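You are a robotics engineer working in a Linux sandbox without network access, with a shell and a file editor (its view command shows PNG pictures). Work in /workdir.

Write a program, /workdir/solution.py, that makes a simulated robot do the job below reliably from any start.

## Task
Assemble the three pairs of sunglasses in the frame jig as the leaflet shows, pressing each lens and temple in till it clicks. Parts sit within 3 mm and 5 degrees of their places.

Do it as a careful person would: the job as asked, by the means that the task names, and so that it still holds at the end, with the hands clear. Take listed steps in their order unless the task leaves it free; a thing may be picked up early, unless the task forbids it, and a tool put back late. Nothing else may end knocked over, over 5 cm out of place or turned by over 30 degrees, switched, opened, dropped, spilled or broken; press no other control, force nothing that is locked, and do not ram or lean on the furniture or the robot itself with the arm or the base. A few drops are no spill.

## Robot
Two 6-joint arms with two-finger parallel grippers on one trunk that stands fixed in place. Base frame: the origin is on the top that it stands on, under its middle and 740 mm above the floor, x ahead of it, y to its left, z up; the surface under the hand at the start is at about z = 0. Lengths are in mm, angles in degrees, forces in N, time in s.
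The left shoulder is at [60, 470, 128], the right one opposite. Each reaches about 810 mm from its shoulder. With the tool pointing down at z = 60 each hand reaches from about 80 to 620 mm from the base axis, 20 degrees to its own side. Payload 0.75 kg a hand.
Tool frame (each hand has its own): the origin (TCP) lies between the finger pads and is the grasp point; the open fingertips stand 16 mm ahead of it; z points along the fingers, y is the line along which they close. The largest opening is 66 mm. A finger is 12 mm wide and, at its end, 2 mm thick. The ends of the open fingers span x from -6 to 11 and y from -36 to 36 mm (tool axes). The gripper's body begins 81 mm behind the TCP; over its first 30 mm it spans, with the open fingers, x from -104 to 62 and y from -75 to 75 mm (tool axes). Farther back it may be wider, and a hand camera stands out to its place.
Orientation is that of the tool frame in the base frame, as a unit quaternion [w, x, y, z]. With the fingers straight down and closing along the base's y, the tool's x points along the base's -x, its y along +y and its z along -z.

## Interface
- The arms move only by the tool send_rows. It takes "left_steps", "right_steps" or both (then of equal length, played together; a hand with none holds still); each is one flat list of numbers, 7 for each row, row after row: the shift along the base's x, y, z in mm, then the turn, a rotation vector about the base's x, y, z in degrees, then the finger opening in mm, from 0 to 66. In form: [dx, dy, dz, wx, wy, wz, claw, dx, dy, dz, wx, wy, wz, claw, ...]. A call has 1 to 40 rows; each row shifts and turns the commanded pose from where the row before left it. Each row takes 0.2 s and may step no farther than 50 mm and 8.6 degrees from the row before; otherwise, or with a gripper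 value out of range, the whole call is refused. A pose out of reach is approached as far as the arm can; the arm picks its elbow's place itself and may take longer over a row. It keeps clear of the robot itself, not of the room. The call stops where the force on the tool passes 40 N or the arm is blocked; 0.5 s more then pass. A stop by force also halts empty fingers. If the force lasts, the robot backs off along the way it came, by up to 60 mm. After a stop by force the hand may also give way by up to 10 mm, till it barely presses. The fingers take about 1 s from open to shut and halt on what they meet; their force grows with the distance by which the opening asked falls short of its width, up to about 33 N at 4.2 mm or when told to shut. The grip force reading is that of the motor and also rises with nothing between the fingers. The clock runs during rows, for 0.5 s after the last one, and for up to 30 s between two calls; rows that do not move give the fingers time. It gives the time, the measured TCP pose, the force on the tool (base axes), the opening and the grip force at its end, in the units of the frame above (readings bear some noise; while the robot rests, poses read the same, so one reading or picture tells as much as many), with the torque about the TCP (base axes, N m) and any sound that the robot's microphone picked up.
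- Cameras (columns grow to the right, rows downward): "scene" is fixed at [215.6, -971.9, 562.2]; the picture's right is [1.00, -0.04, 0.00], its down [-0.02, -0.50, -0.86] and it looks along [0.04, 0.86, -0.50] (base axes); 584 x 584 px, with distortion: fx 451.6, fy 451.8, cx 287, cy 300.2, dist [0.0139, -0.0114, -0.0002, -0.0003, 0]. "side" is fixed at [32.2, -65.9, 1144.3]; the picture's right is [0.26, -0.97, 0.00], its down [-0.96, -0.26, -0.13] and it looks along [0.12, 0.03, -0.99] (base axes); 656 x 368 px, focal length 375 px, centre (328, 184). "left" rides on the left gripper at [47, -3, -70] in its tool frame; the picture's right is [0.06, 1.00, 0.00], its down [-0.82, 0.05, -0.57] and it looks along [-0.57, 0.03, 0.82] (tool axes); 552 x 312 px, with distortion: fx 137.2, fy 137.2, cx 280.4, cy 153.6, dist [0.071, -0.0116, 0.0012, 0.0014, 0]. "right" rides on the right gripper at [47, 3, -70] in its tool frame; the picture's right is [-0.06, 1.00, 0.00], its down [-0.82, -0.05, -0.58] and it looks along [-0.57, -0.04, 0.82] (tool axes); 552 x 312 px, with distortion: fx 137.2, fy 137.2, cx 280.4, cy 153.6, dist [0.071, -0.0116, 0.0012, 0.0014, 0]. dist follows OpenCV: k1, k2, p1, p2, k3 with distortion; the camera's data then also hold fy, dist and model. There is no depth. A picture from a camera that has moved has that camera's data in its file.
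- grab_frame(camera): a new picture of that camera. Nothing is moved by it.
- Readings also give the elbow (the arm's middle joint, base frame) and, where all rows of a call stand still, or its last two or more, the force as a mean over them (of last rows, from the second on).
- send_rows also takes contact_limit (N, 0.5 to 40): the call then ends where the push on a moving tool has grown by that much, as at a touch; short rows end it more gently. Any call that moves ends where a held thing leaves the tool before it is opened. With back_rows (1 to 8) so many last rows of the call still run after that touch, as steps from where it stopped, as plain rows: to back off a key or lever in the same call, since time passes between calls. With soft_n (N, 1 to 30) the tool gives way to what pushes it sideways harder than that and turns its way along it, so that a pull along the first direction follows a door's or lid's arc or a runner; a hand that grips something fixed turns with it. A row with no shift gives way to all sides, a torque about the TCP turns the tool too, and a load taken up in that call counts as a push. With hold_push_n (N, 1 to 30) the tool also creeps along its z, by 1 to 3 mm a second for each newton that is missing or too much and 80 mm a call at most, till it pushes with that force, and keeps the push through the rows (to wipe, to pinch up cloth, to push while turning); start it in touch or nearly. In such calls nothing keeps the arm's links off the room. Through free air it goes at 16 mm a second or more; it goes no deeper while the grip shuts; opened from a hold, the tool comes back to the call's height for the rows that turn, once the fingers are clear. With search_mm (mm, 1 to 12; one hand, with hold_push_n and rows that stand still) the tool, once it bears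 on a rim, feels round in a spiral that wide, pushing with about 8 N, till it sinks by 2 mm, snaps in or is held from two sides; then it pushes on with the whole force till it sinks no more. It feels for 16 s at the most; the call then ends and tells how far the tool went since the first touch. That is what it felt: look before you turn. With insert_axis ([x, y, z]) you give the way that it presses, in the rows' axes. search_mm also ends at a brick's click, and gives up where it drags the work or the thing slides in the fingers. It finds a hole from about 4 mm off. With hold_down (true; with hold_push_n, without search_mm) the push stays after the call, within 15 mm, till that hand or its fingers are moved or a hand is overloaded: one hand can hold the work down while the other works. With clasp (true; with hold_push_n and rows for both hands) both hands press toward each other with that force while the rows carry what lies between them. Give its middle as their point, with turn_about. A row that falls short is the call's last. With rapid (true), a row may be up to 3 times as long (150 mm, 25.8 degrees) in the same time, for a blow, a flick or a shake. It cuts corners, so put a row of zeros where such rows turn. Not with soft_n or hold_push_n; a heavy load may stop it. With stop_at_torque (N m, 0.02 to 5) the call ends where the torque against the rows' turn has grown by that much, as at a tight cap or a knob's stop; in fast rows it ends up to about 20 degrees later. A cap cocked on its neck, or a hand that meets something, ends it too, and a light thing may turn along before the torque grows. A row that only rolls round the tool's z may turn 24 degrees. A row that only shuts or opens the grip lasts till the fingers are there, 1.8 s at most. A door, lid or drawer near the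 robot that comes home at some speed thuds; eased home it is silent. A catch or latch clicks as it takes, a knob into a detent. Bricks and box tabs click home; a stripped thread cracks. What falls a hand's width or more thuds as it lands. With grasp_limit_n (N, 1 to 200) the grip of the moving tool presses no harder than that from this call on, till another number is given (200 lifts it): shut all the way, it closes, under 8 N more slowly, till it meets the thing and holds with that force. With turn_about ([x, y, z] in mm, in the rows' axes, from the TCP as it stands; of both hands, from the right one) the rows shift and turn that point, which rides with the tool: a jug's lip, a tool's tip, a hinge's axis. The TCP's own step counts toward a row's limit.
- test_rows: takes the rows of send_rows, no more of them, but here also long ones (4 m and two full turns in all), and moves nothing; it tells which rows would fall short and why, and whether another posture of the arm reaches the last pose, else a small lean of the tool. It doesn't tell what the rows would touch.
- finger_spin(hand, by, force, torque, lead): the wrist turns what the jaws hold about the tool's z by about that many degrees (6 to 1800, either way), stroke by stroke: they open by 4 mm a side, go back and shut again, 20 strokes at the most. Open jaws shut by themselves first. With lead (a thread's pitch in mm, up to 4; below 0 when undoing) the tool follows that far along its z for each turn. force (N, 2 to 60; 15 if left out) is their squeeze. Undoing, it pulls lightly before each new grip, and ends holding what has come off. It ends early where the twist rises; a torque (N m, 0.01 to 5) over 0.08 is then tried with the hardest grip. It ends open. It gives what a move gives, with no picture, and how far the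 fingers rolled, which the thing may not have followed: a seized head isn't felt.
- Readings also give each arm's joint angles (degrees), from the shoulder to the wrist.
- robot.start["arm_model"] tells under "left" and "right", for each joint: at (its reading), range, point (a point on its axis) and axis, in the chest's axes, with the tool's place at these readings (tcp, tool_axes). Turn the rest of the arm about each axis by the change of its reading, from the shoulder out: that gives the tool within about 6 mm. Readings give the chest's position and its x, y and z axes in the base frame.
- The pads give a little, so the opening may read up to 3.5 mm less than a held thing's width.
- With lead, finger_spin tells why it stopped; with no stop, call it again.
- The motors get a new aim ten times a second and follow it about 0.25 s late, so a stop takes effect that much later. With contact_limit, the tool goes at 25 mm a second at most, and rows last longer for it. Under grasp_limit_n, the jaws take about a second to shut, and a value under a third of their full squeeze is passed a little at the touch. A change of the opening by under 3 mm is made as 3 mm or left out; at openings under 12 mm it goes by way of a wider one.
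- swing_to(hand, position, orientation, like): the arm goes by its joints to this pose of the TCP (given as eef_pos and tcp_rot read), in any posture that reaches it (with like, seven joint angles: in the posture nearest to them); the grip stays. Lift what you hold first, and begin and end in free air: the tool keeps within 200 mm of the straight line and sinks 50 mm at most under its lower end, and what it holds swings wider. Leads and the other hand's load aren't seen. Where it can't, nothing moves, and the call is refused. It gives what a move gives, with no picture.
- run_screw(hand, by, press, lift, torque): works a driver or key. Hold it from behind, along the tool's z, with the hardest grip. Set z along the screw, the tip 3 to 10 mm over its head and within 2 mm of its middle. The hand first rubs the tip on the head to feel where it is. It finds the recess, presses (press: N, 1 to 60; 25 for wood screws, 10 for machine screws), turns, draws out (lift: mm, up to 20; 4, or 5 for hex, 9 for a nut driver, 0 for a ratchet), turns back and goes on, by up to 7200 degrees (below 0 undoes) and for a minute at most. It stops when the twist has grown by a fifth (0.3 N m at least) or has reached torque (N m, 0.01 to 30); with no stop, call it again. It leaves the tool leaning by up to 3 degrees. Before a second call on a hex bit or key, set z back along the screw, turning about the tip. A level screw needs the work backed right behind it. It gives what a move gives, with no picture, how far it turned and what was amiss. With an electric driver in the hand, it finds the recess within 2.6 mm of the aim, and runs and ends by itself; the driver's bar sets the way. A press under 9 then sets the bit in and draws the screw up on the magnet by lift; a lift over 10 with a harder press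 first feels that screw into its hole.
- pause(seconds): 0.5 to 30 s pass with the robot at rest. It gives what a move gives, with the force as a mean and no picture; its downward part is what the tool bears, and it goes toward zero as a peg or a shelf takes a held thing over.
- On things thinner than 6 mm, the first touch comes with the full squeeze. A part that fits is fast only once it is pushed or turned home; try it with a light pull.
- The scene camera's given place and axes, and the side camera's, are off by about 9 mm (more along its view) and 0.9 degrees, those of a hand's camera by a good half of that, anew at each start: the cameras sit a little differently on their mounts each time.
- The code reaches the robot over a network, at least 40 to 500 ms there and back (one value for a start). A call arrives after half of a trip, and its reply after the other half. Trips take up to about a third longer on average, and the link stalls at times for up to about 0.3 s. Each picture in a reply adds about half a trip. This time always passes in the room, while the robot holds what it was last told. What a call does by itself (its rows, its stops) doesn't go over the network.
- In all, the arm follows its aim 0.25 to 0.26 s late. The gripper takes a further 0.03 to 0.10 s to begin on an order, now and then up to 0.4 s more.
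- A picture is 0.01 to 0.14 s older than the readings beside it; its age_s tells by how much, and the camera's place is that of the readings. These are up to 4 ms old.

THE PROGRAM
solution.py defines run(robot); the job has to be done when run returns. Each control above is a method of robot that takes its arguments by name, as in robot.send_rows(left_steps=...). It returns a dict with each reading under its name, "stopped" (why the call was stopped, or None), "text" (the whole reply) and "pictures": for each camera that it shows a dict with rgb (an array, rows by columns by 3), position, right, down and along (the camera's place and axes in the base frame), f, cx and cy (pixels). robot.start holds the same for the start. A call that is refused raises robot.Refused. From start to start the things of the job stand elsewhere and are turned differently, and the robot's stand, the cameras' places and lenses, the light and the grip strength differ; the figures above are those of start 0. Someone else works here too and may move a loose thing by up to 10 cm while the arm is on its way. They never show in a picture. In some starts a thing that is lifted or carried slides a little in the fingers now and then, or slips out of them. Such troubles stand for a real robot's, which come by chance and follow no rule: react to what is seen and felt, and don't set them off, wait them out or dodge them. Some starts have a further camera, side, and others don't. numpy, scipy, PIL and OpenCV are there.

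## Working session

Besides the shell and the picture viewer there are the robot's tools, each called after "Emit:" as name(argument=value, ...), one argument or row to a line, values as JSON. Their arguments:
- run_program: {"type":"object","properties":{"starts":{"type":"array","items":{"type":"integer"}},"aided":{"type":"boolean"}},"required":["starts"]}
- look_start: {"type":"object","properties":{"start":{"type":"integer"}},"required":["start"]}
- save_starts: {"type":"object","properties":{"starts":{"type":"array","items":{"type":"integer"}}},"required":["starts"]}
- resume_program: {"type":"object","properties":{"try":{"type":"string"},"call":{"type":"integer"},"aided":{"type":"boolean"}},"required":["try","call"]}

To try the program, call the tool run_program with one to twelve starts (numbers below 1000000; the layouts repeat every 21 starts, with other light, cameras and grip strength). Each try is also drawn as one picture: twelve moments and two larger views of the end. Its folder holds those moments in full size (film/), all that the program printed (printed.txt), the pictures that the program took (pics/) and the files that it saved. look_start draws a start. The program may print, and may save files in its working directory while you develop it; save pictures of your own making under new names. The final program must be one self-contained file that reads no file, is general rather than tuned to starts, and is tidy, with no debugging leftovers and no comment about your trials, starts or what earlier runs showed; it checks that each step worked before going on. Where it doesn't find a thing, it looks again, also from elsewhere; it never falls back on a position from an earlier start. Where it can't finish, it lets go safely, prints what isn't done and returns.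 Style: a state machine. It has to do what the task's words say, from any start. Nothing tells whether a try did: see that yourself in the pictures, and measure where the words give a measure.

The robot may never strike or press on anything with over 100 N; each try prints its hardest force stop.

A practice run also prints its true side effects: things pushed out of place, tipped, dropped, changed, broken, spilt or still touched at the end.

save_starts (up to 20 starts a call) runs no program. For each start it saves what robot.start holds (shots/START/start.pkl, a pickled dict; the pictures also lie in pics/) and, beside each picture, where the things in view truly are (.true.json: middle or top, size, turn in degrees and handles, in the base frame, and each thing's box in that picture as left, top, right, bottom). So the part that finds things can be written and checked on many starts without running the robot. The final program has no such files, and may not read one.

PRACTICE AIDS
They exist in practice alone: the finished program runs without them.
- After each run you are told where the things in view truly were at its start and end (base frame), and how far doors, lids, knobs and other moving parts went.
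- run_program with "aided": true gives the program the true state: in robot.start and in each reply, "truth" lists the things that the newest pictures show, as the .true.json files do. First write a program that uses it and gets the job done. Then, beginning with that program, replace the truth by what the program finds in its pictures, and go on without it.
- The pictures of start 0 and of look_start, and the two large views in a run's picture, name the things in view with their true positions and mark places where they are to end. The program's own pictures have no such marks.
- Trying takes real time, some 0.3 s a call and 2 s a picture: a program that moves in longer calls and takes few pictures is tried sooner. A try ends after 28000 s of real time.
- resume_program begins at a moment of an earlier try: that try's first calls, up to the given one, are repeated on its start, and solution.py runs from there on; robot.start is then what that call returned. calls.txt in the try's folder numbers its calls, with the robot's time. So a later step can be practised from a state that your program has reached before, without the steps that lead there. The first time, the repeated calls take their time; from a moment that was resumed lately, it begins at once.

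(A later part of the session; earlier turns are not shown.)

```bash
cd /workdir && cat src/a_geometry.py src/b_models.py src/d_arm.py
```

```text
import copy
import itertools

import cv2
import numpy as np
from scipy.optimize import least_squares, linear_sum_assignment
from scipy.sparse.csgraph import dijkstra
from scipy.spatial import cKDTree
from scipy.spatial.transform import Rotation


# ---------------------------------------------------------------- poses (mm, degrees)

def frame(rotation=np.eye(3), position=(0, 0, 0)):
    pose = np.eye(4)
    pose[:3, :3], pose[:3, 3] = rotation, position
    return pose


def shift(x=0.0, y=0.0, z=0.0):
    return frame(position=(x, y, z))


def turn(axis, angle):
    c, s = np.cos(np.radians(angle)), np.sin(np.radians(angle))
    j, k = (axis + 1) % 3, (axis + 2) % 3
    pose = np.eye(4)
    pose[j, j], pose[j, k], pose[k, j], pose[k, k] = c, -s, s, c
    return pose


def rx(angle):
    return turn(0, angle)


def ry(angle):
    return turn(1, angle)


def rz(angle):
    return turn(2, angle)


def raised(pose, height):
    return shift(z=height) @ pose


def inverse(pose):
    return frame(pose[:3, :3].T, -pose[:3, :3].T @ pose[:3, 3])


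def carry(pose, points):
    return np.asarray(points, float) @ pose[:3, :3].T + pose[:3, 3]


def nudged(pose, step):
    """The pose shifted by step[:3] and turned by step[3:] about its own origin, in outer axes."""
    spin = cv2.Rodrigues(np.radians(np.asarray(step[3:6], float)))[0]
    return frame(spin @ pose[:3, :3], pose[:3, 3] + step[:3])


def difference(goal, pose):
    """The step with which nudged() takes pose to goal."""
    spin = Rotation.from_matrix(goal[:3, :3] @ pose[:3, :3].T).as_rotvec(degrees=True)
    return np.r_[goal[:3, 3] - pose[:3, 3], spin]


def heading(vector):
    return np.degrees(np.arctan2(vector[1], vector[0]))


def norm(vectors):
    return np.linalg.norm(vectors, axis=-1)


def unit(vectors):
    return vectors / np.maximum(norm(vectors)[..., None], 1e-9)


def box(xs, ys, zs):
    return np.array(list(itertools.product(xs, ys, zs)), float)


def information(*spreads):
    return np.diag(1 / np.square(np.array(spreads, float)))


# ---------------------------------------------------------------- arm kinematics

UPPER_ARM, ELBOW_OFFSET, FOREARM, HAND = 300.0, 59.6, 300.0, 199.85
JOINT_LOW = np.array([-170, -98, 34, -165, 12, -168.0])
JOINT_HIGH = np.array([170, 66, 170, 165, 121, 168.0])
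DOWN = ry(180)
FLANGE = ry(90)


def links(shoulder, q):
    """Frames at the elbow, the wrist and the tool."""
    elbow = frame(position=shoulder) @ rz(q[0]) @ ry(q[1]) @ shift(ELBOW_OFFSET, 0, UPPER_ARM)
    wrist = elbow @ ry(q[2] - 90) @ shift(FOREARM) @ rx(q[3]) @ ry(q[4]) @ rx(q[5])
    return elbow, wrist, wrist @ shift(HAND) @ FLANGE


def forward(shoulder, q):
    return links(shoulder, q)[2]


def backward(shoulder, pose):
    """Joint angles for a tool pose, elbow up and wrist bent down; None out of reach."""
    wrist = pose[:3, 3] - HAND * pose[:3, 2] - shoulder
    upper, span = np.hypot(UPPER_ARM, ELBOW_OFFSET), norm(wrist)
    if not 20 < span < upper + FOREARM:
        return None
    crank = np.degrees(np.arctan2(ELBOW_OFFSET, UPPER_ARM))
    at_shoulder = np.degrees(np.arccos((upper**2 + span**2 - FOREARM**2) / (2 * upper * span)))
    at_elbow = np.degrees(np.arccos((upper**2 + FOREARM**2 - span**2) / (2 * upper * FOREARM)))
    q1 = heading(wrist)
    q2 = heading([wrist[2], norm(wrist[:2])]) - at_shoulder - crank
    q3 = 180 - at_elbow + crank
    m = (rz(q1) @ ry(q2 + q3 - 90))[:3, :3].T @ pose[:3, :3] @ FLANGE[:3, :3].T
    q5 = np.degrees(np.arccos(np.clip(m[0, 0], -1, 1)))
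    return np.array([q1, q2, q3, heading([-m[2, 0], m[1, 0]]), q5, heading([m[0, 2], m[0, 1]])])


def jacobian(shoulder, q):
    """Shift (mm) and turn (degrees) of the tool for a degree of each joint."""
    pose = forward(shoulder, q)
    return np.array([difference(forward(shoulder, q + 0.001 * step), pose) for step in np.eye(6)]).T / 0.001


def between(start, goal, count):
    """Poses evenly spaced on the straight way, the goal included."""
    step = difference(goal, start)
    return [nudged(start, step * k / count) for k in range(1, count + 1)]


def steps_needed(start, goal, length, angle):
    step = difference(goal, start)
    return int(np.ceil(max(norm(step[:3]) / length, norm(step[3:]) / angle, 1e-6)))
# ---------------------------------------------------------------- shapes of the things

def oval(harmonics, angles):
    """Points of a closed curve given by the Fourier terms of its radius."""
    radius = harmonics[0] + sum(c * np.cos(k * angles) + s * np.sin(k * angles)
                                for k, (c, s) in enumerate(harmonics[1:], 1))
    return np.c_[radius * np.cos(angles), radius * np.sin(angles)]


def level(points, height):
    return np.c_[points, np.full(len(points), height)]


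def prism(profile, ys):
    """Corners of an (x, z) profile drawn out along y."""
    return np.array([(x, y, z) for y in ys for x, z in profile], float)


def tube(sections):
    """Convex pieces between a row of cross-sections."""
    return [np.r_[a, b] for a, b in zip(sections, sections[1:])]


def mirrored(pieces, side):
    return [piece * [1, side, 1] for piece in pieces]


def skin(xs, ys, zs, spacing):
    """Points on the faces of a box."""
    points = box(*[np.linspace(a, b, int(np.ceil((b - a) / spacing)) + 1) for a, b in (xs, ys, zs)])
    return points[((points == points.min(0)) | (points == points.max(0))).any(1)]


# The jig's frame: origin at mat level under the middle station, x towards the fronts' top edge.
JIG_TOP, EYE_CENTRE = 12.0, 34.5
STATIONS = {"red": 80.0, "brown": 0.0, "black": -80.0}
LENS_COLOURS = {"red": "grey", "brown": "orange", "black": "green"}
PRINTED_EYE = (27.67, (0, 0.72), (-2.32, -0.37), (-1.57, 0.01), (-0.89, 0.01), (0.47, -0.12), (0.28, 0.08), (0.1, 0))
JIG_PLATE = box((-125.3, 122.7), (-97, 97), (0, JIG_TOP))
SEATS = [box((station - 1, station + 23), (65 * side, 78 * side), (JIG_TOP, 20))
         for station in STATIONS.values() for side in (1, -1)]

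POST_TOP, POSTS = 23.3, box((-76, 0, 76), (-37, 37), [0])
TRAY = [box((-105, 105), (-68, 68), (0, 6))] + [box((-10, 10), (-10, 10), (6, POST_TOP)) + post for post in POSTS]
REST = [box((-115, 115), (-80, 80), (0, 6.5))] + [box((-108, 108), (y - 3.5, y + 3.5), (6, 18)) for y in (-58, -11, 11, 58)]
HOLDER = [box((-100, 100), (-40, 40), (0, 34))]
LEAFLET, LEAFLET_LEAN = [box((0, 8), (-210, 210), (0, 290)), box((0, 60), (-130, 130), (0, 290))], 22.0
TRUNK = [box((-80, 62), (-62, 62), (0, 40)), box((-80, 35), (-35, 35), (0, 700))]
PEDESTAL = [box((-200, 102), (-102, 102), (0, 14)), box((-60, 60), (-60, 60), (0, 170))]
NEIGHBOURS = [box((-250, 900), (-900, -605), (0, 250)), box((-150, 900), (470, 900), (0, 170)), box((430, 900), (-900, 900), (0, 900))]


def printed_lines():
    angles = np.linspace(0, 2 * np.pi, 44, endpoint=False)
    ring, ahead = oval(PRINTED_EYE, angles), oval(PRINTED_EYE, angles + 0.01)
    points, tangents = [], []
    for station, side in itertools.product(STATIONS.values(), (-1, 1)):
        points.append(level((ring + [station, EYE_CENTRE]) * [1, side], JIG_TOP))
        tangents.append(level(unit(ahead - ring) * [1, side], 0))
    return np.concatenate(points), np.concatenate(tangents)


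# A front lies on its face, its left eye at +y. A lens has the axes of its front.
EYE = (20.08, (-0.6, 0.71), (-2.73, -0.43), (-1.29, -0.03), (-0.74, 0.12), (0.55, -0.14), (0.44, 0.08), (0.14, 0))
AROUND = np.linspace(0, 2 * np.pi, 29)
RIM_TOP, LENS_SEAT, LENS_THICKNESS, SOCKET_MOUTH = 5.7, 2.0, 2.5, np.array([10.9, 66.4, 11.8])


def eye_ring(outward):
    """The edge of the left eye's opening, moved outward by some millimetres."""
    normals = unit(oval(EYE, AROUND + 0.01) - oval(EYE, AROUND - 0.01))[:, ::-1] * [1, -1]
    return oval(EYE, AROUND) + normals * np.reshape(outward, (-1, 1))


def front_pieces():
    wall = 6.46 + 0.98 * np.cos(AROUND) + 0.28 * np.cos(2 * AROUND) - 0.19 * np.cos(3 * AROUND)
    profile = [(0, 0.7), (0.9, 0), (wall - 1, 0), (wall, 3.1), (wall, 4.8),
               (wall - 0.85, RIM_TOP), (1.8, RIM_TOP), (0, 2.4)]
    rim = np.stack([level(eye_ring(outward) + [0, EYE_CENTRE], z) for outward, z in profile], 1)
    bridge = [prism([(x + 3 * np.cos(a), 3 + 3.6 * np.sin(a)) for a in np.radians(np.arange(0, 360, 45))], [y])
              for x, y in ((11.2, 0), (10.9, 4), (9.5, 9.5))]
    hinge = [box((5.6, 16.2), (62.5, 70.3), (0, SOCKET_MOUTH[2])), box((5.6, 16.2), (60, 62.5), (0, 6.5))]
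    nose_pad = np.array([(-4.9, 8.9, 10.5), (-9.1, 12.2, 8.3), (-0.5, 6.9, 7.3), (-9, 9.8, 7.5), (0, 9.5, 5), (-15, 14, 5)])
    half = tube(rim) + tube(bridge) + hinge + [nose_pad]
    return half + mirrored(half, -1)


def front_spine():
    half = np.r_[level(eye_ring(3.3)[1:] + [0, EYE_CENTRE], 3), [(11, 2.5, 3), (11, 66.5, 3), (11, 66.5, 8)]]
    return np.r_[half, half * [1, -1, 1]]


def lens_pieces(side):
    ring = eye_ring(0.6)
    return mirrored([np.r_[level(ring, 0), level(ring, LENS_THICKNESS)]], side)


def lens_spine(side):
    return level(np.r_[eye_ring(-3)[1:], 0.65 * eye_ring(0)[1::2]] * [1, side], 1.2)


# A temple stands on its plug, its hook towards -x. Knots of the right one: x, y, z, half width, half thickness.
TEMPLE = np.array([(0, 0, 11.2, 4.1, 1.8), (0, 0.15, 34.2, 3.75, 1.7), (0, 0.6, 54.2, 3.3, 1.65), (0, 1.3, 71.2, 2.9, 1.6),
                   (0, 2.15, 84.2, 2.6, 1.55), (-0.6, 2.95, 93.2, 2.45, 1.5), (-2.55, 3.8, 101.2, 2.4, 1.55),
                   (-5.95, 4.8, 109.2, 2.4, 1.6), (-11.05, 6, 117.2, 2.7, 1.65), (-17.55, 7.25, 125.2, 3.1, 1.7),
                   (-24.65, 8.8, 133.2, 3.6, 1.8), (-34.4, 11.05, 144, 3.55, 1.6)])
PLUG_LENGTH = 6.0


def temple_pieces(side):
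    across = unit(np.gradient(TEMPLE[:, :3] * [1, 0, 1], axis=0))[:, ::-1] * [1, 0, -1]
    octagon = [(1, 0.7), (0.78, 1), (-0.78, 1), (-1, 0.7), (-1, -0.7), (-0.78, -1), (0.78, -1), (1, -0.7)]
    arm = np.stack([TEMPLE[:, :3] + u * across * TEMPLE[:, 3:4] + v * TEMPLE[:, 4:] * [0, 1, 0] for u, v in octagon], 1)
    metal = [box((-2.8, 2.8), (-1.3, 1.3), (0, PLUG_LENGTH)), box((-4.3, 4.3), (-2.3, 2.3), (PLUG_LENGTH, TEMPLE[0, 2]))]
    return mirrored(metal + tube(arm), -side)


def temple_spine(side):
    heights = np.arange(1.5, 144, 3.5)
    return np.stack([np.interp(heights, np.r_[0, TEMPLE[:, 2]], np.r_[0, TEMPLE[:, k]]) for k in range(3)], 1) * [1, -side, 1]


# The hand, in the tool's frame.
FINGERTIP, SHUT_OVERLAP, PAD_MIDDLE = 16.9, 2.1, 3.6
FINGER = [
    np.r_[box((-1.44, 8.58), (-0.13, 1.82), [FINGERTIP]),
          [(-31.2, 8.29, -65.8), (13.2, 8.29, -65.8), (18.7, 23.92, -33.7), (-15.4, 23.92, -29.8), (14.6, 23.92, -65.8)]],
    prism([(17.7, -58.7), (21.2, -58.0), (23.9, -56.4), (25.4, -54.8), (26.5, -52.9), (27.1, -50.8),
           (27.4, -48.3), (26.9, -45.5), (25.4, -42.5), (16.6, -33.2)], (12, 26.51)),
    box((-0.4, 19.6), (12, 26.51), (-71.8, -54.8)),
]
FINGER_SKIN = np.r_[
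    np.concatenate([skin((-1.5 - 0.36 * back, 8.6 + 0.2 * back), (0.1 * back, 1.8 + 0.47 * back),
                         (FINGERTIP - back,) * 2, 3.5 + 0.2 * back) for back in (0, 3, 7, 12, 18, 26, 35, 45)]),
    skin((-31, 28), (8, 27), (-70, -38), 16), skin((-26, 26), (0, 42), (-84, -68), 18)]
HAND_BOXES = [((-30, 30), (-75, 75), (-111, -81)), ((30, 62), (-14, 14), (-96, -64)),
              ((-106, -52), (-23, 23), (-145, -95)), ((-52, -30), (-18, 18), (-145, -111)),
              ((-30, 30), (-30, 30), (-222, -111))]
HAND_SKIN = np.concatenate([skin(*limits, 16) for limits in HAND_BOXES])
FOREARM_SKIN = skin((40, FOREARM), (-32, 32), (-25, 25), 26)


def fingers(opening):
    half = (opening if opening > 0.3 else -SHUT_OVERLAP) / 2
    return [(piece + [0, half, 0]) * [1, side, 1] for side in (1, -1) for piece in FINGER]


def finger_skin(opening):
    half = FINGER_SKIN + [0, opening / 2, 0]
    return np.r_[half, half * [1, -1, 1]]
# ---------------------------------------------------------------- an arm

class Setback(Exception):
    """A step did not go as planned and has to be tried anew."""


FRICTION_BAND = np.array([0.18, 0.6, 0.4, 0.2, 0.2, 0.2])
IDLE_BAND, LOAD_FRICTION = np.array([0.16, 0.46, 0.33, 0.14, 0.21, 0.17]), np.array([0, 0.5, 0.3, 0.3, 0, 0])
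CREEP = np.array([0.17, 0.03, 0.1, 0.2, 0.2, 0.2])
JOINT_STIFFNESS = np.array([43.0, 265.0, 227.0, 78.0, 37.0, 10.4])
WEIGHT_SHARES, SAG = np.array([0.27, 0.465, 0.265]), np.array([0, 0.19, 0.11, 0.47, 0.25, 0])
STEP_NOISE = np.array([0.04, 0.06, 0.06, 0.15, 0.07, 0.15])
OPEN, EMPTY, MID_REACH = 66.0, 1.5, 350.0


def sagging(q):
    """How far the arm's own weight turns each joint."""
    heights = [WEIGHT_SHARES @ np.array(links(np.zeros(3), q + step))[:, 2, 3] for step in np.r_[[np.zeros(6)], 0.01 * np.eye(6)]]
    return SAG * (heights[0] - heights[1:]) / 0.01


class Friction:
    """Running estimate of how the joints follow their aims.

    A joint only creeps until its aim lies beyond a lead plus or minus a band; both grow with the weight
    that it bears. Whenever the tool is told to turn, it also takes up a small unknown twist, which stays
    as long as it is only shifted.
    """

    def __init__(self):
        self.state, self.sag = np.r_[np.zeros(6), IDLE_BAND, 0, 0, 0], np.zeros(6)
        self.spread = np.diag(np.r_[0.25 * FRICTION_BAND, 0.25 * FRICTION_BAND, 0, 0, 0] ** 2)

    def band(self, sag):
        return self.state[6:12] + LOAD_FRICTION * np.abs(sag)

    def aim(self, q, way=0):
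        """The aims that bring the joints to rest at q, each turning its way."""
        sag = sagging(q)
        return q + self.state[:6] - sag + way * self.band(sag)

    def disturb(self, drift, twist=0.0):
        if twist:
            self.state[12:] = self.spread[12:] = self.spread[:, 12:] = 0
        self.spread += np.diag(np.r_[drift * FRICTION_BAND * [0.3, 1, 1, 1, 1, 0.3], 0.3 * drift * FRICTION_BAND, [twist] * 3] ** 2)

    def pull(self, gaps, twisting):
        return gaps + twisting @ self.state[12:] - self.state[:6] + self.sag

    def response(self, gaps, twisting):
        """How far the joints will move; twisting tells how a twist of the tool changes their aims."""
        pull, band = self.pull(gaps, twisting), self.band(self.sag)
        return pull - (1 - CREEP) * np.clip(pull, -band, band)

    def slack(self, gaps, twisting):
        """How far the aims could grow before the joints move."""
        return np.maximum(self.band(self.sag) - self.pull(gaps, twisting), 0)

    def learn(self, gaps, twisting, moved, noise):
        pull, band = self.pull(gaps, twisting), self.band(self.sag)
        way = np.where(np.abs(moved) > CREEP * band + 1.5 * noise, np.sign(moved), np.sign(pull) * (np.abs(pull) > band))
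        share = np.where(way == 0, CREEP, 1)
        rows = np.c_[-np.diag(share), -np.diag(way * (1 - CREEP)), share[:, None] * twisting]
        gain = self.spread @ rows.T @ np.linalg.inv(rows @ self.spread @ rows.T + np.diag(noise**2))
        self.state += gain @ (moved - share * pull + way * (1 - CREEP) * band)
        self.state[6:12] = np.clip(self.state[6:12], 0.3 * IDLE_BAND, 3 * IDLE_BAND)
        self.spread -= gain @ rows @ self.spread


class Arm:
    """One arm with its camera. Poses are true ones in the jig's frame, joints are as they are read."""

    def __init__(self, robot, side):
        self.robot, self.side, self.sign = robot, side, 1 if side == "left" else -1
        start = robot.start
        self.shoulder = np.add(start["chest position"], start["arm_model"][side]["point"][1])
        self.mount, self.offsets, self.friction = shift(-MID_REACH), np.zeros(6), Friction()
        self.claw, self.load, self.grip, self.other, self.clicked = OPEN, None, np.eye(4), None, False
        self.note(start)
        self.command, self.adrift = self.read_pose, True
        self.view = Shot(start["pictures"][side])
        self.read_camera = self.camera = inverse(self.read_pose) @ self.view.pose

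    def note(self, reply):
        w, x, y, z = reply[self.side + "_tcp_rot"]
        self.read_pose = frame(Rotation.from_quat([x, y, z, w]).as_matrix(), reply[self.side + "_eef_pos"])
        q = backward(self.shoulder, self.read_pose)
        angles = np.delete(reply[self.side + "_joint angles"], 2) * np.where([1, 0, 0, 1, 0, 1], -self.sign, 1)
        slopes = jacobian(self.shoulder, q)
        self.q = q + np.linalg.solve(slopes.T @ slopes + 0.7 * np.eye(6), 0.7 * np.clip(angles - q, -0.5, 0.5))
        self.opening, self.reply, self.friction.sag = reply[self.side + "_grip_width"], reply, sagging(self.q)

    def hear(self, reply):
        self.note(reply)
        self.other.note(reply)
        self.clicked |= any(sound in str(reply.get("heard")) for sound in ("snap", "click"))

    def place(self, q):
        return self.mount @ forward(self.shoulder, q + self.offsets)

    @property
    def pose(self):
        return self.place(self.q)

    @property
    def aim(self):
        return backward(self.shoulder, self.command)

    def joints(self, pose):
        """Joints for a pose; None where it is out of reach."""
        q = backward(self.shoulder, inverse(self.mount) @ pose)
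        if q is None or (q - self.offsets < JOINT_LOW).any() or (q - self.offsets > JOINT_HIGH).any():
            return None
        return q - self.offsets

    def reach(self, pose):
        """Joints for a pose or, where that is just too far, for one a little nearer."""
        inward = unit(carry(self.mount, self.shoulder) - carry(pose, (0, 0, -HAND)))
        for way in np.arange(0, 12, 0.25):
            q = self.joints(shift(*way * inward) @ pose)
            if q is not None:
                return q
        raise Setback(f"the {self.side} arm cannot reach that far")

    def bulk(self, q):
        """Points on the hand's body and the forearm."""
        elbow, _, tool = links(self.shoulder, q + self.offsets)
        return carry(self.mount, np.r_[carry(tool, HAND_SKIN), carry(elbow @ ry(q[2] - 90), FOREARM_SKIN)])

    def body(self, q):
        """Points on the forearm, the hand, its fingers and its load."""
        points = finger_skin(self.claw if self.load is None else self.opening)
        if self.load is not None:
            points = np.r_[points, carry(inverse(self.grip), self.load.spine)]
        return np.r_[self.bulk(q), carry(self.place(q), points)]

    def anchor(self):
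        """Gives the arm an absolute goal where it is, so that its commanded pose is known exactly."""
        goal = forward(self.shoulder, self.friction.aim(self.q))
        x, y, z, w = Rotation.from_matrix(goal[:3, :3]).as_quat().tolist()
        try:
            self.hear(self.robot.swing_to(hand=self.side, position=goal[:3, 3].tolist(), orientation=[w, x, y, z],
                                          like=self.reply[self.side + "_joint angles"]))
            self.command, self.adrift = self.read_pose if self.reply["stopped"] else goal, False
        except self.robot.Refused:
            pass

    def send(self, commands, **options):
        """Sends one row for each commanded pose; tells whether all of them ran."""
        for first in range(0, len(commands), 40):
            poses = [self.command, *commands[first:first + 40]]
            rows = [float(v) for a, b in zip(poses, poses[1:]) for v in (*difference(b, a), self.claw)]
            self.hear(self.robot.send_rows(**{self.side + "_steps": rows}, **options))
            if self.reply["stopped"] or "out of reach" in self.reply["text"]:
                self.command, self.adrift = self.read_pose, True
                return False
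            self.command = poses[-1]
        return True

    def play(self, aims, **options):
        return self.send([forward(self.shoulder, aim) for aim in aims], **options)

    def paced(self, aims, length=45.0, angle=8.2):
        """The aims with as many between them as the limits of a row ask for."""
        rows, last = [], self.aim
        for aim in aims:
            ways = [forward(self.shoulder, q) for q in np.linspace(last, aim, 9)]
            longest = np.max([(norm(step[:3]) / length, norm(step[3:]) / angle)
                              for step in map(difference, ways[1:], ways)])
            rows += list(np.linspace(last, aim, int(8 * longest) + 2)[1:])
            last = aim
        return rows

    def drive(self, aims, length=45.0):
        self.friction.disturb(0.06, 0.25)
        if not self.play(self.paced(aims, length)):
            raise Setback(f"the {self.side} arm was stopped on its way")

    def travel(self, waypoints):
        """A quick move by the joints through free air."""
        before = [self.q, *waypoints][-2]
        way = np.sign(waypoints[-1] - before) * (np.abs(waypoints[-1] - before) > FRICTION_BAND)
        aims = [self.friction.aim(q) for q in waypoints[:-1]] + [self.friction.aim(waypoints[-1], way)]
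        self.drive(np.repeat(aims, 2, axis=0), 45.0 if self.load is None else 32.0)
        self.friction.disturb(0.15)
        self.learn_from(before, 0.35 * FRICTION_BAND + 0.1)

    def learn_from(self, before, noise):
        twisting = np.linalg.inv(jacobian(self.shoulder, self.q))[:, 3:]
        self.friction.learn(self.aim - before, twisting, self.q - before, noise)

    def line(self, goal, pace):
        """Joints along the straight way to a pose, and the way each joint turns there."""
        poses = between(self.pose, goal, steps_needed(self.pose, goal, pace, pace / 2))
        path = np.array([self.q] + [self.reach(pose) for pose in poses])
        return path, np.clip(np.diff(path, axis=0) * len(poses) / 0.04, -1, 1)

    def glide(self, goal, pace=6.0, force=None):
        """A straight move in which each joint's aim leads it by its friction, ending in a push if one is given."""
        path, ways = self.line(goal, pace)
        aims = list(map(self.friction.aim, path, [ways[0], *ways]))
        if force is not None:
            aims += list(aims[-1] + np.linspace(0, 1, 2 + int(norm(force) / 3))[1:, None] * self.strain(force))
        self.drive(aims + aims[-1:])
        if force is None:
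            self.learn_from(path[0], 0.2 * FRICTION_BAND + 0.06)

    def descend(self, goal, point, tolerance=1.5):
        """Glides down to a pose, if need be anew, till a point on the tool is near its place and the shoulder leads."""
        for again in (True, True, True, False):
            shoulder = self.q[1]
            self.glide(goal)
            miss = carry(goal, point) - carry(self.pose, point)
            print('   descend', miss, difference(goal, self.pose)[3:], self.q[1] - shoulder)  # dev
            if not again or (norm(miss * [1, 1, 0.35]) < tolerance and self.q[1] > shoulder + 0.08):
                return
            self.glide(raised(goal, 16))

    def strain(self, force):
        """The turn of the joints' aims with which the fingertips exert a force."""
        slopes = jacobian(self.shoulder, self.q)
        levers = slopes[:3] + np.radians(np.cross(slopes[3:].T, FINGERTIP * self.read_pose[:3, 2])).T
        return np.degrees(np.degrees(levers.T @ (force @ self.mount[:3, :3])) / 1000 / JOINT_STIFFNESS)

    def pressing(self, step, most=32):
        """Presses down harder and harder till a click is heard, yielding each force."""
        base = self.friction.aim(self.q, self.line(raised(self.pose, -1), 6)[1][-1])
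        for force in range(step, most + 1, step):
            if self.clicked or not self.play(self.paced([base + self.strain(np.array([0, 0, -force]))] * 3)):
                return
            yield force

    def rub(self, radius, force):
        """Moves the fingertips once round a small circle while they press down."""
        turns = np.linspace(0, 540, 19)
        spiral = [rz(turn) @ shift(radius * min(turn, 540 - turn, 90) / 90) @ rz(-turn) for turn in turns]
        path = np.array([self.reach(step @ self.pose) for step in spiral])
        ways = np.clip(np.diff(path, axis=0) / 0.02, -1, 1)
        self.drive([self.friction.aim(q, way) + self.strain(np.array([0, 0, -force])) for q, way in zip(path[1:], ways)])

    def relax(self):
        """Puts each aim in the middle of its joint's band, so that the arm neither presses nor creeps."""
        self.drive([self.friction.aim(self.q)])

    def inch(self, point, miss, weights=(1, 1, 0.3), free=True):
        """One small shift of the command, chosen so that a point on the tool makes up for a miss.

        The shoulder is kept bearing on its friction, so that the tool can go on sinking evenly.
        """
        aiming = np.linalg.inv(jacobian(self.shoulder, self.aim))
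        slopes = np.array([carry(self.place(self.q + 0.01 * step), point) for step in np.eye(6)]).T
        slopes = 100 * (slopes - carry(self.pose, point)[:, None])
        before, gaps, random = self.q, self.aim - self.q, np.random.default_rng(0)
        best = np.zeros(3)
        for spread in (10, 4, 1.5, 0.5, 0.15):
            shifts = np.r_[[best], best + random.normal(0, spread, (2000, 3))]
            ahead = gaps + shifts @ aiming[:, :3].T
            moves, slack = self.friction.response(ahead, aiming[:, 3:]), self.friction.slack(ahead, aiming[:, 3:])
            cost = norm(np.c_[(moves @ slopes.T - miss) * weights, 0.05 * shifts, 0.12 * moves * norm(slopes.T), 6 * slack[:, 1]])
            best = shifts[np.where(norm(shifts) > 1.1, cost, np.inf).argmin()]
        if not self.send([shift(*best) @ self.command] * 2):
            raise Setback(f"the {self.side} arm was stopped on its way")
        if free:
            self.friction.disturb(0.04)
            self.friction.learn(self.aim - before, aiming[:, 3:], self.q - before, STEP_NOISE)

    def sink(self, point, goal, step=1.2):
        """Lowers a point on the tool in small steps, steering it over a goal, till it is there or bears on something."""
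        miss, stalls = goal - carry(self.pose, point), 0
        for _ in range(16):
            if miss[2] > -0.5 or norm(miss[:2]) > 3 or stalls == 2:
                break
            self.inch(point, np.maximum(miss, [-np.inf, -np.inf, min(-step, miss[2] / 3)]), free=miss[2] < -2.5)
            before, miss = miss, goal - carry(self.pose, point)
            stalls += -2.5 < miss[2] < before[2] + 0.3
        return miss

    def lower(self, goal, point, height, tolerance):
        """Brings a point on the tool down to its place at a pose, from some height on in small steps."""
        for _ in range(4):
            self.descend(raised(goal, height), point)
            miss = self.sink(point, carry(goal, point))
            print('   sunk', miss)  # dev
            if norm(miss[:2]) < tolerance:
                return
            self.glide(raised(goal, height + 16))
        raise Setback(f"the {self.side} arm cannot be steered finely enough")

    def set_claw(self, claw, rows=3, **options):
        """Opens or shuts the fingers while the arm stands still."""
        self.claw = claw
        self.send([self.command] * rows, **options)

    def look(self):
        """A picture with the fingers masked out."""
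        shot = Shot(self.robot.grab_frame(camera=self.side)["pictures"][self.side])
        shot.q, shot.opening, shot.tool = self.q, self.opening, self.pose
        shot.pose = shot.tool @ self.camera
        shot.free &= 1 - shot.cover(fingers(self.opening), shot.tool, 2)
        return shot

    def foresee(self, tool):
        """The camera as it would stand with the tool in a pose, and what its fingers would leave free."""
        shot = copy.copy(self.view)
        shot.pose = tool @ self.camera
        shot.free = self.view.free & 1 - shot.cover(fingers(self.claw if self.load is None else self.opening), tool, 2)
        return shot

    def viewpoint(self, target, distance, yaw, tilt=0.0, lean=0.0):
        """Tool pose from which the camera has a clear sight of a point."""
        return shift(*target) @ rz(yaw) @ DOWN @ ry(-tilt) @ rx(lean) @ shift(*[0.1 * distance, 0, -distance] - self.camera[:3, 3])
```

```bash
cd /workdir && cat src/h_handling.py src/i_planning.py; cat harness.py p_plain.py p_run.py
```

```text
# ---------------------------------------------------------------- looking closely

def survey(room, arm, swing):
    """Pictures of the arm's side of the workplace from above."""
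    shots, arm.claw = [], OPEN
    for k, y in enumerate((40, 180, 320) if arm.sign > 0 else (-80, -210, -340, -470)):
        for x in (-110, 110)[::(-1) ** k]:
            q = first_reached(arm, [arm.viewpoint((x, y, 0), 280, -arm.sign * (90 - swing), tilt) for tilt in range(0, 50, 10)])
            if q is not None:
                room.go(arm, q)
                shots.append(arm.look())
    return shots


def sights(room, arm, points, distance, count):
    """Joints for some free views of points, from directions well apart."""
    middle, floor, gauge = points.mean(0), room.relief(), room.gauge(arm)
    along = heading(np.linalg.svd((points - middle)[:, :2], full_matrices=False)[2][0])
    camera, options = arm.foresee(np.eye(4)), []
    for yaw, tilt, farther in itertools.product((90, 60, 120, -90, -60, -120), (-25, 0, 20, 38, 52), (1, 1.35)):
        tool = arm.viewpoint(middle, distance * farther, along + yaw, tilt)
        q = arm.joints(tool)
        if q is None:
            continue
        camera.pose = tool @ arm.camera
        rays = points + np.linspace(0.12, 0.9, 10)[:, None, None] * (camera.pose[:3, 3] - points)
        shown = np.mean(camera.shows(points) & (rays[..., 2] > floor(rays)).all(0))
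        if shown > 0.5 and gauge(arm.body(q)).min() > 16:
            options.append((q, unit(camera.pose[:3, 3] - middle), 3 * shown - 2 * farther))
    chosen = []
    while options and len(chosen) < count:
        last = chosen[-1][0] if chosen else arm.q
        worth = [value - effort(last, q) / 300 + 2 * min([norm(way - other[1]) for other in chosen] + [0.8 if chosen else 0.5 * way[2]])
                 for q, way, value in options]
        chosen.append(options.pop(int(np.argmax(worth))))
    return [q for q, _, _ in chosen]


def close_ups(room, arm, points, distance, count):
    shots = []
    for q in sights(room, arm, points, distance, count):
        room.go(arm, q)
        shots.append(arm.look())
    return shots


def held_within(tool, pose, spreads):
    """Prior for the pose of a held part, from its spreads about the pads in the tool's axes."""
    axes, lever = tool[:3, :3], pose[:3, 3] - carry(tool, PADS)
    steps = np.block([[axes, np.radians(np.cross(axes.T, lever)).T], [np.zeros((3, 3)), axes]]) * spreads
    return np.linalg.inv(steps @ steps.T)


def measure_load(room, arm, settled):
    """Measures how a part sits between the fingers. Once settled, it is taken to have slid only if that shows clearly."""
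    shot, part = arm.look(), arm.load
    shots, pose = without([shot], [other for other in room.parts if other is not part]), shot.tool @ inverse(arm.grip)
    found = fit_part(part, shots, pose, held_within(shot.tool, pose, [2, 0.6, 2, 2, 4, 2]), (6, 4, 2, 1, 0.7))
    still = fit_part(part, shots, pose, held_within(shot.tool, pose, [0.2, 0.1, 0.2, 0.2, 0.4, 0.2]), (1.5, 1, 0.7))
    print('   in hand', shot.n, found.score, still.score, found.count, arm.opening, difference(inverse(shot.tool) @ found.pose, inverse(arm.grip)))  # dev
    if still.score > found.score - 0.1 * (settled or part.kind == "lens"):
        found = still
    arm.grip, part.pose = inverse(found.pose) @ shot.tool, found.pose
    return shot


def register(room, shot, front):
    """The small step from the jig's frame to that of the arm that took a picture of a seated front."""
    shot, = without([shot], [part for part in room.parts if part.kind == "temple" or not part.done], 2)
    shot.free &= 1 - shot.cover(SEATS, np.eye(4), 1)
    found = fit_part(front, [shot], front.pose, information(1.5, 1.5, 1.2, 0.3, 0.3, 0.3))
    print('   front', shot.n, found.score, found.count, difference(found.pose, front.pose))  # dev
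    if found.score < 0.5:
        raise Setback("the front is not seen in its seat")
    return found.pose @ inverse(front.pose)


def measure_plug(room, arm, front, watched):
    """Measures how the arm holds a temple, with both cameras if it is watched; gives the step to the arm's frame."""
    temple, shots = arm.load, [arm.look()]
    temple.pose = arm.pose @ inverse(arm.grip)
    step = register(room, shots[0], front)
    if watched:
        shot = arm.other.look()
        shot.free &= 1 - shot.cover(fingers(arm.opening), arm.pose, 3)
        shot.pose = step @ inverse(register(room, shot, front)) @ shot.pose
        shots.append(shot)
    stem = Model(temple.model.pieces[2:])
    found = fit(lambda at, reach: [group for shot in shots for group in stem.observe(shot, at, reach)],
                temple.pose, held_within(arm.pose, temple.pose, [1.5, 0.6, 1.5, 1, 2.5, 1]), (4, 2.5, 1.5, 1, 0.7))
    print('   plug', found.score, found.count, difference(found.pose, temple.pose), inverse(found.pose)[:3, :3] @ (shots[-1].pose[:3, 3] - found.pose[:3, 3]))  # dev
    arm.grip, temple.pose = inverse(found.pose) @ arm.pose, found.pose
    temple.leftness += 3 * leftness(temple, shots[1:])
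    return step
# ---------------------------------------------------------------- planning how to take a part and where to put it

PADS = np.array([PAD_MIDDLE, 0, FINGERTIP])
WORKING_FACE = -1
EASE = np.array([14, 14, 22, 14, 14, 14])


def pinch(point, yaw, tilt, shallow=False):
    """Tool pose with the fingertips' lowest corners level with a point, and beside it the pads or, if shallow, those corners."""
    corner = shift(np.clip(tilt / 7, -4.2, 4.2) * shallow, 0, 5 * abs(np.sin(np.radians(tilt))))
    return shift(*point) @ rz(yaw) @ corner @ DOWN @ ry(-tilt) @ shift(*-PADS)


def temple_grip(side, face, height, slant, depth=1.8):
    """Tool pose in a temple's frame: across its width from one face, pointing by the slant towards its plug."""
    below, point, above = [[np.interp(height + step, TEMPLE[:, 2], TEMPLE[:, k]) for k in range(3)] for step in (-4, 0, 4)]
    bend = heading(np.subtract(above, below)[::-2])
    return shift(*np.multiply(point, (1, -side, 1))) @ ry(bend) @ rz(-90 * face) @ ry(-90) @ pinch((0, 0, -depth), 0, -slant)


class Grip:
    """A way to take a part. Both tool poses are in the part's frame: as the part is taken, and as it is then held."""

    def __init__(self, held, width, spare, cost, taking=None):
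        self.held, self.width, self.opening, self.cost = held, width, width + spare, cost
        self.taking = held if taking is None else taking


def rolled(pose, held, lean):
    """A grip on a lying temple with the fingers level, or leaning; the temple rolls into line as they shut."""
    tool = pose @ held
    axis, pads = unit(np.cross(tool[:3, 1], pose[:3, 1])), carry(tool, PADS)
    roll = lean - np.degrees(np.arctan(tool[2, 1] / np.cross(axis, tool[:3, 1])[2]))
    return inverse(pose) @ nudged(shift(*pads), np.r_[0, 0, 0, roll * axis]) @ shift(*-pads) @ tool


def grips(part, working):
    """Ways to take a part, the better ones first. A working grip on a temple suits plugging it in."""
    found = []
    if part.kind == "temple":
        choices = [(35, 29, 42), (30, 23, 36), (0,)] if working else [(55, 75, 35, 95, 20, 115, 132), (0, 22, -22, 42, -42), (0, 11, -11, 20, -20)]
        for (i, height), (j, slant), (_, lean) in itertools.product(*map(enumerate, choices)):
            held = temple_grip(part.side, part.face, height, slant)
            width, cost = 2 * np.interp(height, *TEMPLE[:, 2:4].T) - 1.3, 0.4 * (i + j) + abs(lean) / 4
            found += [Grip(held, width, spare, cost + 1.5 * (spare < 12), rolled(part.pose, held, lean)) for spare in (16, 9)]
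    else:
        pinches = [((-1.2, 0, -1), 0, 34.2, 0)]
        if part.kind == "front":
            walls = [(point + [0, EYE_CENTRE], heading(way)) for point, way in zip(eye_ring(3.3), eye_ring(1) - eye_ring(0))]
            pinches = [((-0.4, eye * EYE_CENTRE, 0), 0, 46.0, 0) for eye in (1, -1)]
            pinches += [((x, eye * y, 0), eye * normal, 6.0, 3) for (x, y), normal in walls[:28:2] if 22 < y < 52 for eye in (1, -1)]
        for (point, normal, width, cost), yaw, tilt, spare in itertools.product(pinches, (90, -90), (0, 12, -12, 24, -24, 34, -34), (12, 7)):
            found.append(Grip(pinch(point, normal + yaw, tilt, part.kind == "lens"), width, spare,
                              cost + abs(tilt) / 15 + 0.3 * (tilt < 0) + 1.5 * (spare < 12)))
    return sorted(found, key=lambda grip: grip.cost)


def backed(tool, distance):
    """The tool drawn up by a distance, keeping the middle between its fingers."""
    across = tool[:3, 1]
    return shift(*distance * unit([0, 0, 1] - across[2] * across)) @ tool


def access(arm, tool, grip, gauge, loose=()):
    """How the hand fares on its way down to a pose: a cost, infinite if it cannot get there, and loose parts in its way."""
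    poses = [backed(tool, distance) for distance in (2.5, 12, 30)]
    joints = [arm.joints(pose) for pose in [tool, *poses]]
    if any(q is None for q in joints):
        return np.inf, []
    tips = np.concatenate([carry(pose, finger_skin(grip.opening)) for pose in poses]
                          + [carry(poses[0], finger_skin(opening)) for opening in ((grip.opening + grip.width) / 2, grip.width)])
    bulk = np.concatenate([arm.bulk(q) for q in joints[1::2]])
    clearance = min(gauge(tips).min(), gauge(bulk).min() - 9)
    if clearance < 0.3:
        return np.inf, []
    gaps = [min(cKDTree(tips - [0, 0, 2]).query(part.points)[0].min() - PART_RADIUS, cKDTree(bulk).query(part.points)[0].min() - 14)
            if norm(part.middle - tool[:3, 3]) < 220 else FAR for part in loose]
    strained = np.maximum(EASE - np.minimum(joints - JOINT_LOW, JOINT_HIGH - joints).min(0), 0).sum() / 7
    cost = strained + 1.5 * max(2.4 - clearance, 0) + sum(max(3 - gap, 0) + 6 * (gap < 0.7) for gap in gaps)
    return cost, [part for part, gap in zip(loose, gaps) if gap < 0.7]


def lying_over(points, parts, reach, rise):
    """The parts that come within reach of some points as seen from above, and there lie higher by more than a rise."""
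    gaps = [part.points[:, None] - points for part in parts]
    return [part for part, gap in zip(parts, gaps) if np.any(norm(gap[..., :2]) < reach)
            and np.median(gap[..., 2][norm(gap[..., :2]) < reach]) > rise]


class Move:
    """A way to take a part: by which arm and grip, what for, and which parts have to go first."""

    def __init__(self, part, arm, grip, purpose, blockers):
        self.part, self.arm, self.grip, self.purpose, self.blockers = part, arm, grip, purpose, blockers


def best_move(room, part, purpose, goal=None, host=None):
    """The cheapest way to take a part in order to "assemble" it at a goal, to "turn over" or to "set aside"; or None."""
    others, best, least = [other for other in room.loose if other is not part], None, np.inf
    weighing = lying_over(part.points, others, 6, 1.2)
    if goal is not None:
        weighing += lying_over(carry(goal, part.spine), others, 13, -FAR)
    ground = min(carry(part.pose, np.concatenate(part.model.pieces))[:, 2].min(), 0) - 1.5
    arms = room.arms[1:] if part.kind == "temple" and purpose == "assemble" else room.arms
    gauges = [room.gauge(arm, [*room.loose, arm.other, host], ground) for arm in arms]
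    for grip, (arm, gauge) in itertools.product(grips(part, purpose != "set aside"), zip(arms, gauges)):
        cost, blockers = grip.cost, weighing
        for tool in [part.pose @ grip.taking] + ([] if goal is None else [goal @ grip.held]):
            if cost < least:
                more, beside = access(arm, tool, grip, gauge, others)
                cost, blockers = cost + more, blockers + beside
        if cost < least:
            best, least = Move(part, arm, grip, purpose, blockers), cost
            best.cost = cost  # dev
    return best


def first_move(room, move):
    """The move itself if nothing is in its way, or else one that sets aside what is."""
    waiting = [move.part]
    while True:
        clearing = (best_move(room, part, "set aside") for part in move.blockers if part not in waiting)
        before = next(filter(None, clearing), None)
        if before is None:
            return move
        move = before
        waiting.append(move.part)


def way_up(room, arm):
    """Poses by which a load comes free: straight up, or if something overhangs it, up a little and then out."""
    gauge, start = room.gauge(arm, [*room.loose, arm.other], -FAR), arm.pose
    for length, height, angle in itertools.product((0, 30, 60), (30, 20, 10), range(0, 360, 30)):
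        slide = shift(*length * rz(angle)[:3, 0])
        poses = [raised(start, height), slide @ raised(start, height), slide @ raised(start, 45)]
        joints = [arm.joints(pose) for pose in [poses[0], *between(*poses[:2], 4), poses[2]]]
        gaps = [0 if q is None else gauge(arm.body(q)).min() for q in joints]
        if min(gaps) > 2 and gaps[-1] > (12 if length else 6):
            return poses if length else [raised(start, 30)]
    return [raised(start, 30)]


def free_place(room, arm):
    """A bare place on the mat where the arm can lay its load, and where it can be taken for the assembly."""
    part, right = copy.copy(arm.load), room.arms[1]
    rest = lying(part.side, -np.sign(arm.grip[1, 2])) if part.kind == "temple" else np.eye(4)
    taker, own = arm if part.kind == "front" else right, Grip(arm.grip, arm.opening, 10, 0)
    lowest = carry(rest, np.r_[np.concatenate(part.model.pieces), carry(arm.grip, finger_skin(own.opening))])[:, 2].min()
    beside, gauges = room.gauge(arm, [arm.other], -FAR), {each: room.gauge(each, [each.other]) for each in room.arms}
    places = []
    for x, y, yaw in itertools.product(range(-240, 150, 20), range(-500, 400, 25), range(0, 360, 30)):
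        pose = shift(x, y, -lowest) @ rz(yaw) @ rest
        points = carry(pose, part.spine[::3])
        room_around = beside(points).min() if (points[:, 1] > WORKPLACE[1][0] + 15).all() else 0
        if room_around > 12:
            places.append((norm(np.array([x + 150, y - 150 * taker.sign])) / 100 - min(room_around, 28) / 4, pose))
    best = np.inf, None
    for cost, pose in sorted(places, key=lambda place: place[0]):
        if cost > best[0]:
            break
        part.pose = pose
        cost += access(arm, pose @ arm.grip, own, gauges[arm])[0]
        if part.kind == "temple" and cost < best[0]:
            grip = grips(part, True)[0]
            cost += access(taker, pose @ grip.taking, grip, gauges[taker])[0]
        if cost < best[0]:
            best = cost, pose
    if best[1] is None:
        raise Setback("there is no room to lay a part down")
    return best[1]


def meeting(room, giver):
    """Where the other arm can take over an upright temple from its other face: the temple's pose and that grip."""
    temple, taker, options = giver.load, giver.other, []
    grip = temple_grip(temple.side, np.sign(giver.grip[1, 2]), carry(giver.grip, PADS)[2] + 42, 30, 5)
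    gauges = [room.gauge(arm, [arm.other]) for arm in (giver, taker)]
    for x, y, z, yaw in itertools.product(range(-200, 1, 50), (-60, 0, 60), range(50, 260, 50), range(0, 360, 20)):
        pose = shift(x, y, z) @ rz(yaw)
        joints = [giver.joints(pose @ giver.grip), taker.joints(pose @ grip), taker.joints(pose @ grip @ shift(z=-50))]
        if all(q is not None for q in joints):
            ease = min(np.minimum(q - JOINT_LOW, JOINT_HIGH - q).min() for q in joints)
            options.append((min(ease, 22) - (z + x) / 25, pose, joints))
    for _, pose, joints in sorted(options, key=lambda option: -option[0]):
        if min(gauge(arm.body(q)).min() for gauge, arm, q in zip(gauges, (giver, taker), joints)) > 25:
            return pose, grip
    raise Setback("there is no room to hand a temple over")


def watch_point(room, arm, mouth):
    """Joints with which the arm's camera sees a socket across the other camera's line of sight; None if there are none."""
    holder, point = arm.other, mouth[:3, 3] + [0, 0, 5]
    lowest = cKDTree(holder.body(holder.reach(raised(mouth @ holder.grip, -PLUG_LENGTH))))
    gauge, sight = room.gauge(arm), room.gauge(holder, [arm])
    options = itertools.product(range(115, 260, 15), (55, 45, 65, 35), range(-60, 31, 10), (0, 20, -20))
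    for distance, tilt, yaw, lean in sorted(options, key=lambda o: o[0] / np.cos(np.radians(o[2])) ** 2 + abs(o[1] - 55) + abs(o[3])):
        tool = nudged(shift(*point), [0, 0, 0, *lean * arm.viewpoint(point, distance, yaw, tilt)[:3, 2]]) @ shift(*-point)
        tool = tool @ arm.viewpoint(point, distance, yaw, tilt)
        q = arm.joints(tool)
        if q is not None and sight(np.linspace(point, (tool @ arm.camera)[:3, 3], 24)[5:]).min() > 7:
            body = arm.body(q)
            if gauge(body).min() > 14 and lowest.query(body)[0].min() > 20:
                return q
"""dev only: logging wrapper; exec'd after the sources"""
import pickle,time,os,builtins,traceback
np.set_printoptions(precision=2,suppress=True,linewidth=200)
cv2.setNumThreads(1)
LOG=[]; _dev=open('dev.txt','w',buffering=1); _spy=[None]
def print(*a,**k): builtins.print(f'[{_spy[0].n if _spy[0] else 0}]',*[round(float(x),2) if isinstance(x,float) else x for x in a],**k,file=_dev)
class Spy:
    def __init__(s,robot,n=0): s.r=robot; s.start=robot.start; s.Refused=robot.Refused; s.n=n; s.truth=robot.start.get('truth'); s.t=robot.start.get('t',0); _spy[0]=s
    def __getattr__(s,k):
        f=getattr(s.r,k)
        def g(**kw):
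            r=f(**kw); s.n+=1; s.t=r.get('t',s.t)
            if r.get('truth'): s.truth=r['truth']
            if k!='grab_frame': LOG.append(dict(kind=k,n=s.n,kw=kw,r={a:b for a,b in r.items() if a!='pictures'}))
            extra=[l for l in r.get('text','').split('\n') if l and not l.startswith(('t:','left_','right_','chest','stops so far','left joints','right joints'))]
            if k!='grab_frame' and (r.get('stopped') or extra): print(f'   >> t={s.t}','|'.join(extra)[:170])
            return r
        return g
_look=Arm.look
def pack(s):
    d=dict(s.__dict__); d['rgb']=d['rgb'].astype(np.uint8); return d
def look(self,*a,**k):
    shot=_look(self,*a,**k); shot.n=self.robot.n
    pickle.dump(dict(side=self.side,shot=pack(shot),truth=self.robot.truth),open(f'shot_{shot.n}.pkl','wb')); return shot
Arm.look=look
def dump():
    pickle.dump(LOG,open('log.pkl','wb')); print('cpu',time.process_time(),'t',_spy[0].t)
def to_plain(o,memo=None):
    memo={} if memo is None else memo
    if id(o) in memo: return memo[id(o)]
    if type(o).__name__=='Spy': return '<robot>'
    if isinstance(o,np.ndarray) and o.ndim==3 and o.shape[2]==3 and o.shape[1]>500: return {'<rgb>':o.astype(np.uint8)}
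    if type(o).__name__ in globals() and hasattr(o,'__dict__') and not callable(o):
        d=memo[id(o)]={'<class>':type(o).__name__}
        for k,v in o.__dict__.items(): d[k]=to_plain({a:b for a,b in v.items() if a!='pictures'} if k=='reply' else v,memo)
        return d
    if isinstance(o,list): return [to_plain(v,memo) for v in o]
    if isinstance(o,tuple): return tuple(to_plain(v,memo) for v in o)
    if isinstance(o,dict): return {k:to_plain(v,memo) for k,v in o.items()}
    return o
def from_plain(o,robot,memo=None):
    memo={} if memo is None else memo
    if id(o) in memo: return memo[id(o)]
    if isinstance(o,str) and o=='<robot>': return robot
    if isinstance(o,dict) and '<rgb>' in o: return np.float32(o['<rgb>'])
    if isinstance(o,dict) and '<class>' in o:
        c=globals()[o['<class>']]; x=memo[id(o)]=c.__new__(c)
        for k,v in o.items():
            if k!='<class>': setattr(x,k,from_plain(v,robot,memo))
        return x
    if isinstance(o,list): return [from_plain(v,robot,memo) for v in o]
    if isinstance(o,tuple): return tuple(from_plain(v,robot,memo) for v in o)
    if isinstance(o,dict): return {k:from_plain(v,robot,memo) for k,v in o.items()}
    return o
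def restore_commands(job,run,n):
    for a in job.room.arms:
        for e in pickle.load(open(f'/workdir/runs/{run}/log.pkl','rb')):
            if e['n']>n: break
            kw,r=e['kw'],e['r']
            if e['kind']=='swing_to' and kw['hand']==a.side:
                w,x,y,z=kw['orientation']; a.command=frame(Rotation.from_quat([x,y,z,w]).as_matrix(),kw['position'])
            if a.side+'_steps' in kw:
                for row in np.reshape(kw[a.side+'_steps'],(-1,7)): a.command=nudged(a.command,row[:6]); a.claw=row[6]
                if r['stopped']:
                    w,x,y,z=r[a.side+'_tcp_rot']; a.command=frame(Rotation.from_quat([x,y,z,w]).as_matrix(),r[a.side+'_eef_pos'])
        a.adrift=False
    job.robot.n=n
def where(arm,name):
    arm.look(); return [(t['centre'],t['yaw'],t['tilt']) for t in arm.robot.truth if name in t['name']]
import glob
def snapshot(robot,obj):
    n=LOG[-1]['n'] if LOG else robot.n; a=obj.room.arms
    pickle.dump(dict(n=n,obj=to_plain(obj)),open(f'snap_{n}.pkl','wb'))
    builtins.print(n,robot.t,*a[0].reply['left_eef_pos'],*a[1].reply['right_eef_pos'],file=open('snaps.txt','a'))
def find_snap(robot):
    k=os.getcwd().split('_')[-1]; best=None
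    for f in sorted(glob.glob(f'/workdir/runs/*_{k}/snaps.txt')):
        for l in open(f):
            v=list(map(float,l.split())); d=abs(v[1]-robot.start['t'])/3+norm(np.array(v[2:])-(list(robot.start['left_eef_pos'])+list(robot.start['right_eef_pos'])))
            if best is None or d<=best[0]: best=d,f.replace('snaps.txt',f'snap_{int(v[0])}.pkl')
    return best
def run(robot):
  robot=Spy(robot)
  try:
    if robot.start.get('t',0)<1: job=Job(robot); state=job.prepare
    else:
        d,f=find_snap(robot); s=pickle.load(open(f,'rb')); robot.n=s['n']; job=from_plain(s['obj'],robot); print('resume',f,d); state=job.choose
        for p in job.room.parts: p.set_side(p.side)
        for (kind,c,side),p in job.filled.items():
            if kind=='lens': F=job.filled['front',c,0]; F.model=Model(F.model.pieces+[p.model.pieces[0]+[0,side*EYE_CENTRE,LENS_SEAT]])
        for a in job.room.arms: a.note(robot.start)
    if os.path.exists('/workdir/hook.py'): exec(open('/workdir/hook.py').read(),globals(),dict(job=job,robot=robot))
    job.run(state)
    builtins.print('filled',len(job.filled),'setbacks',job.setbacks,'t',robot.t)
  except Exception: print(traceback.format_exc()); builtins.print('CRASH')
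  finally: dump()
```

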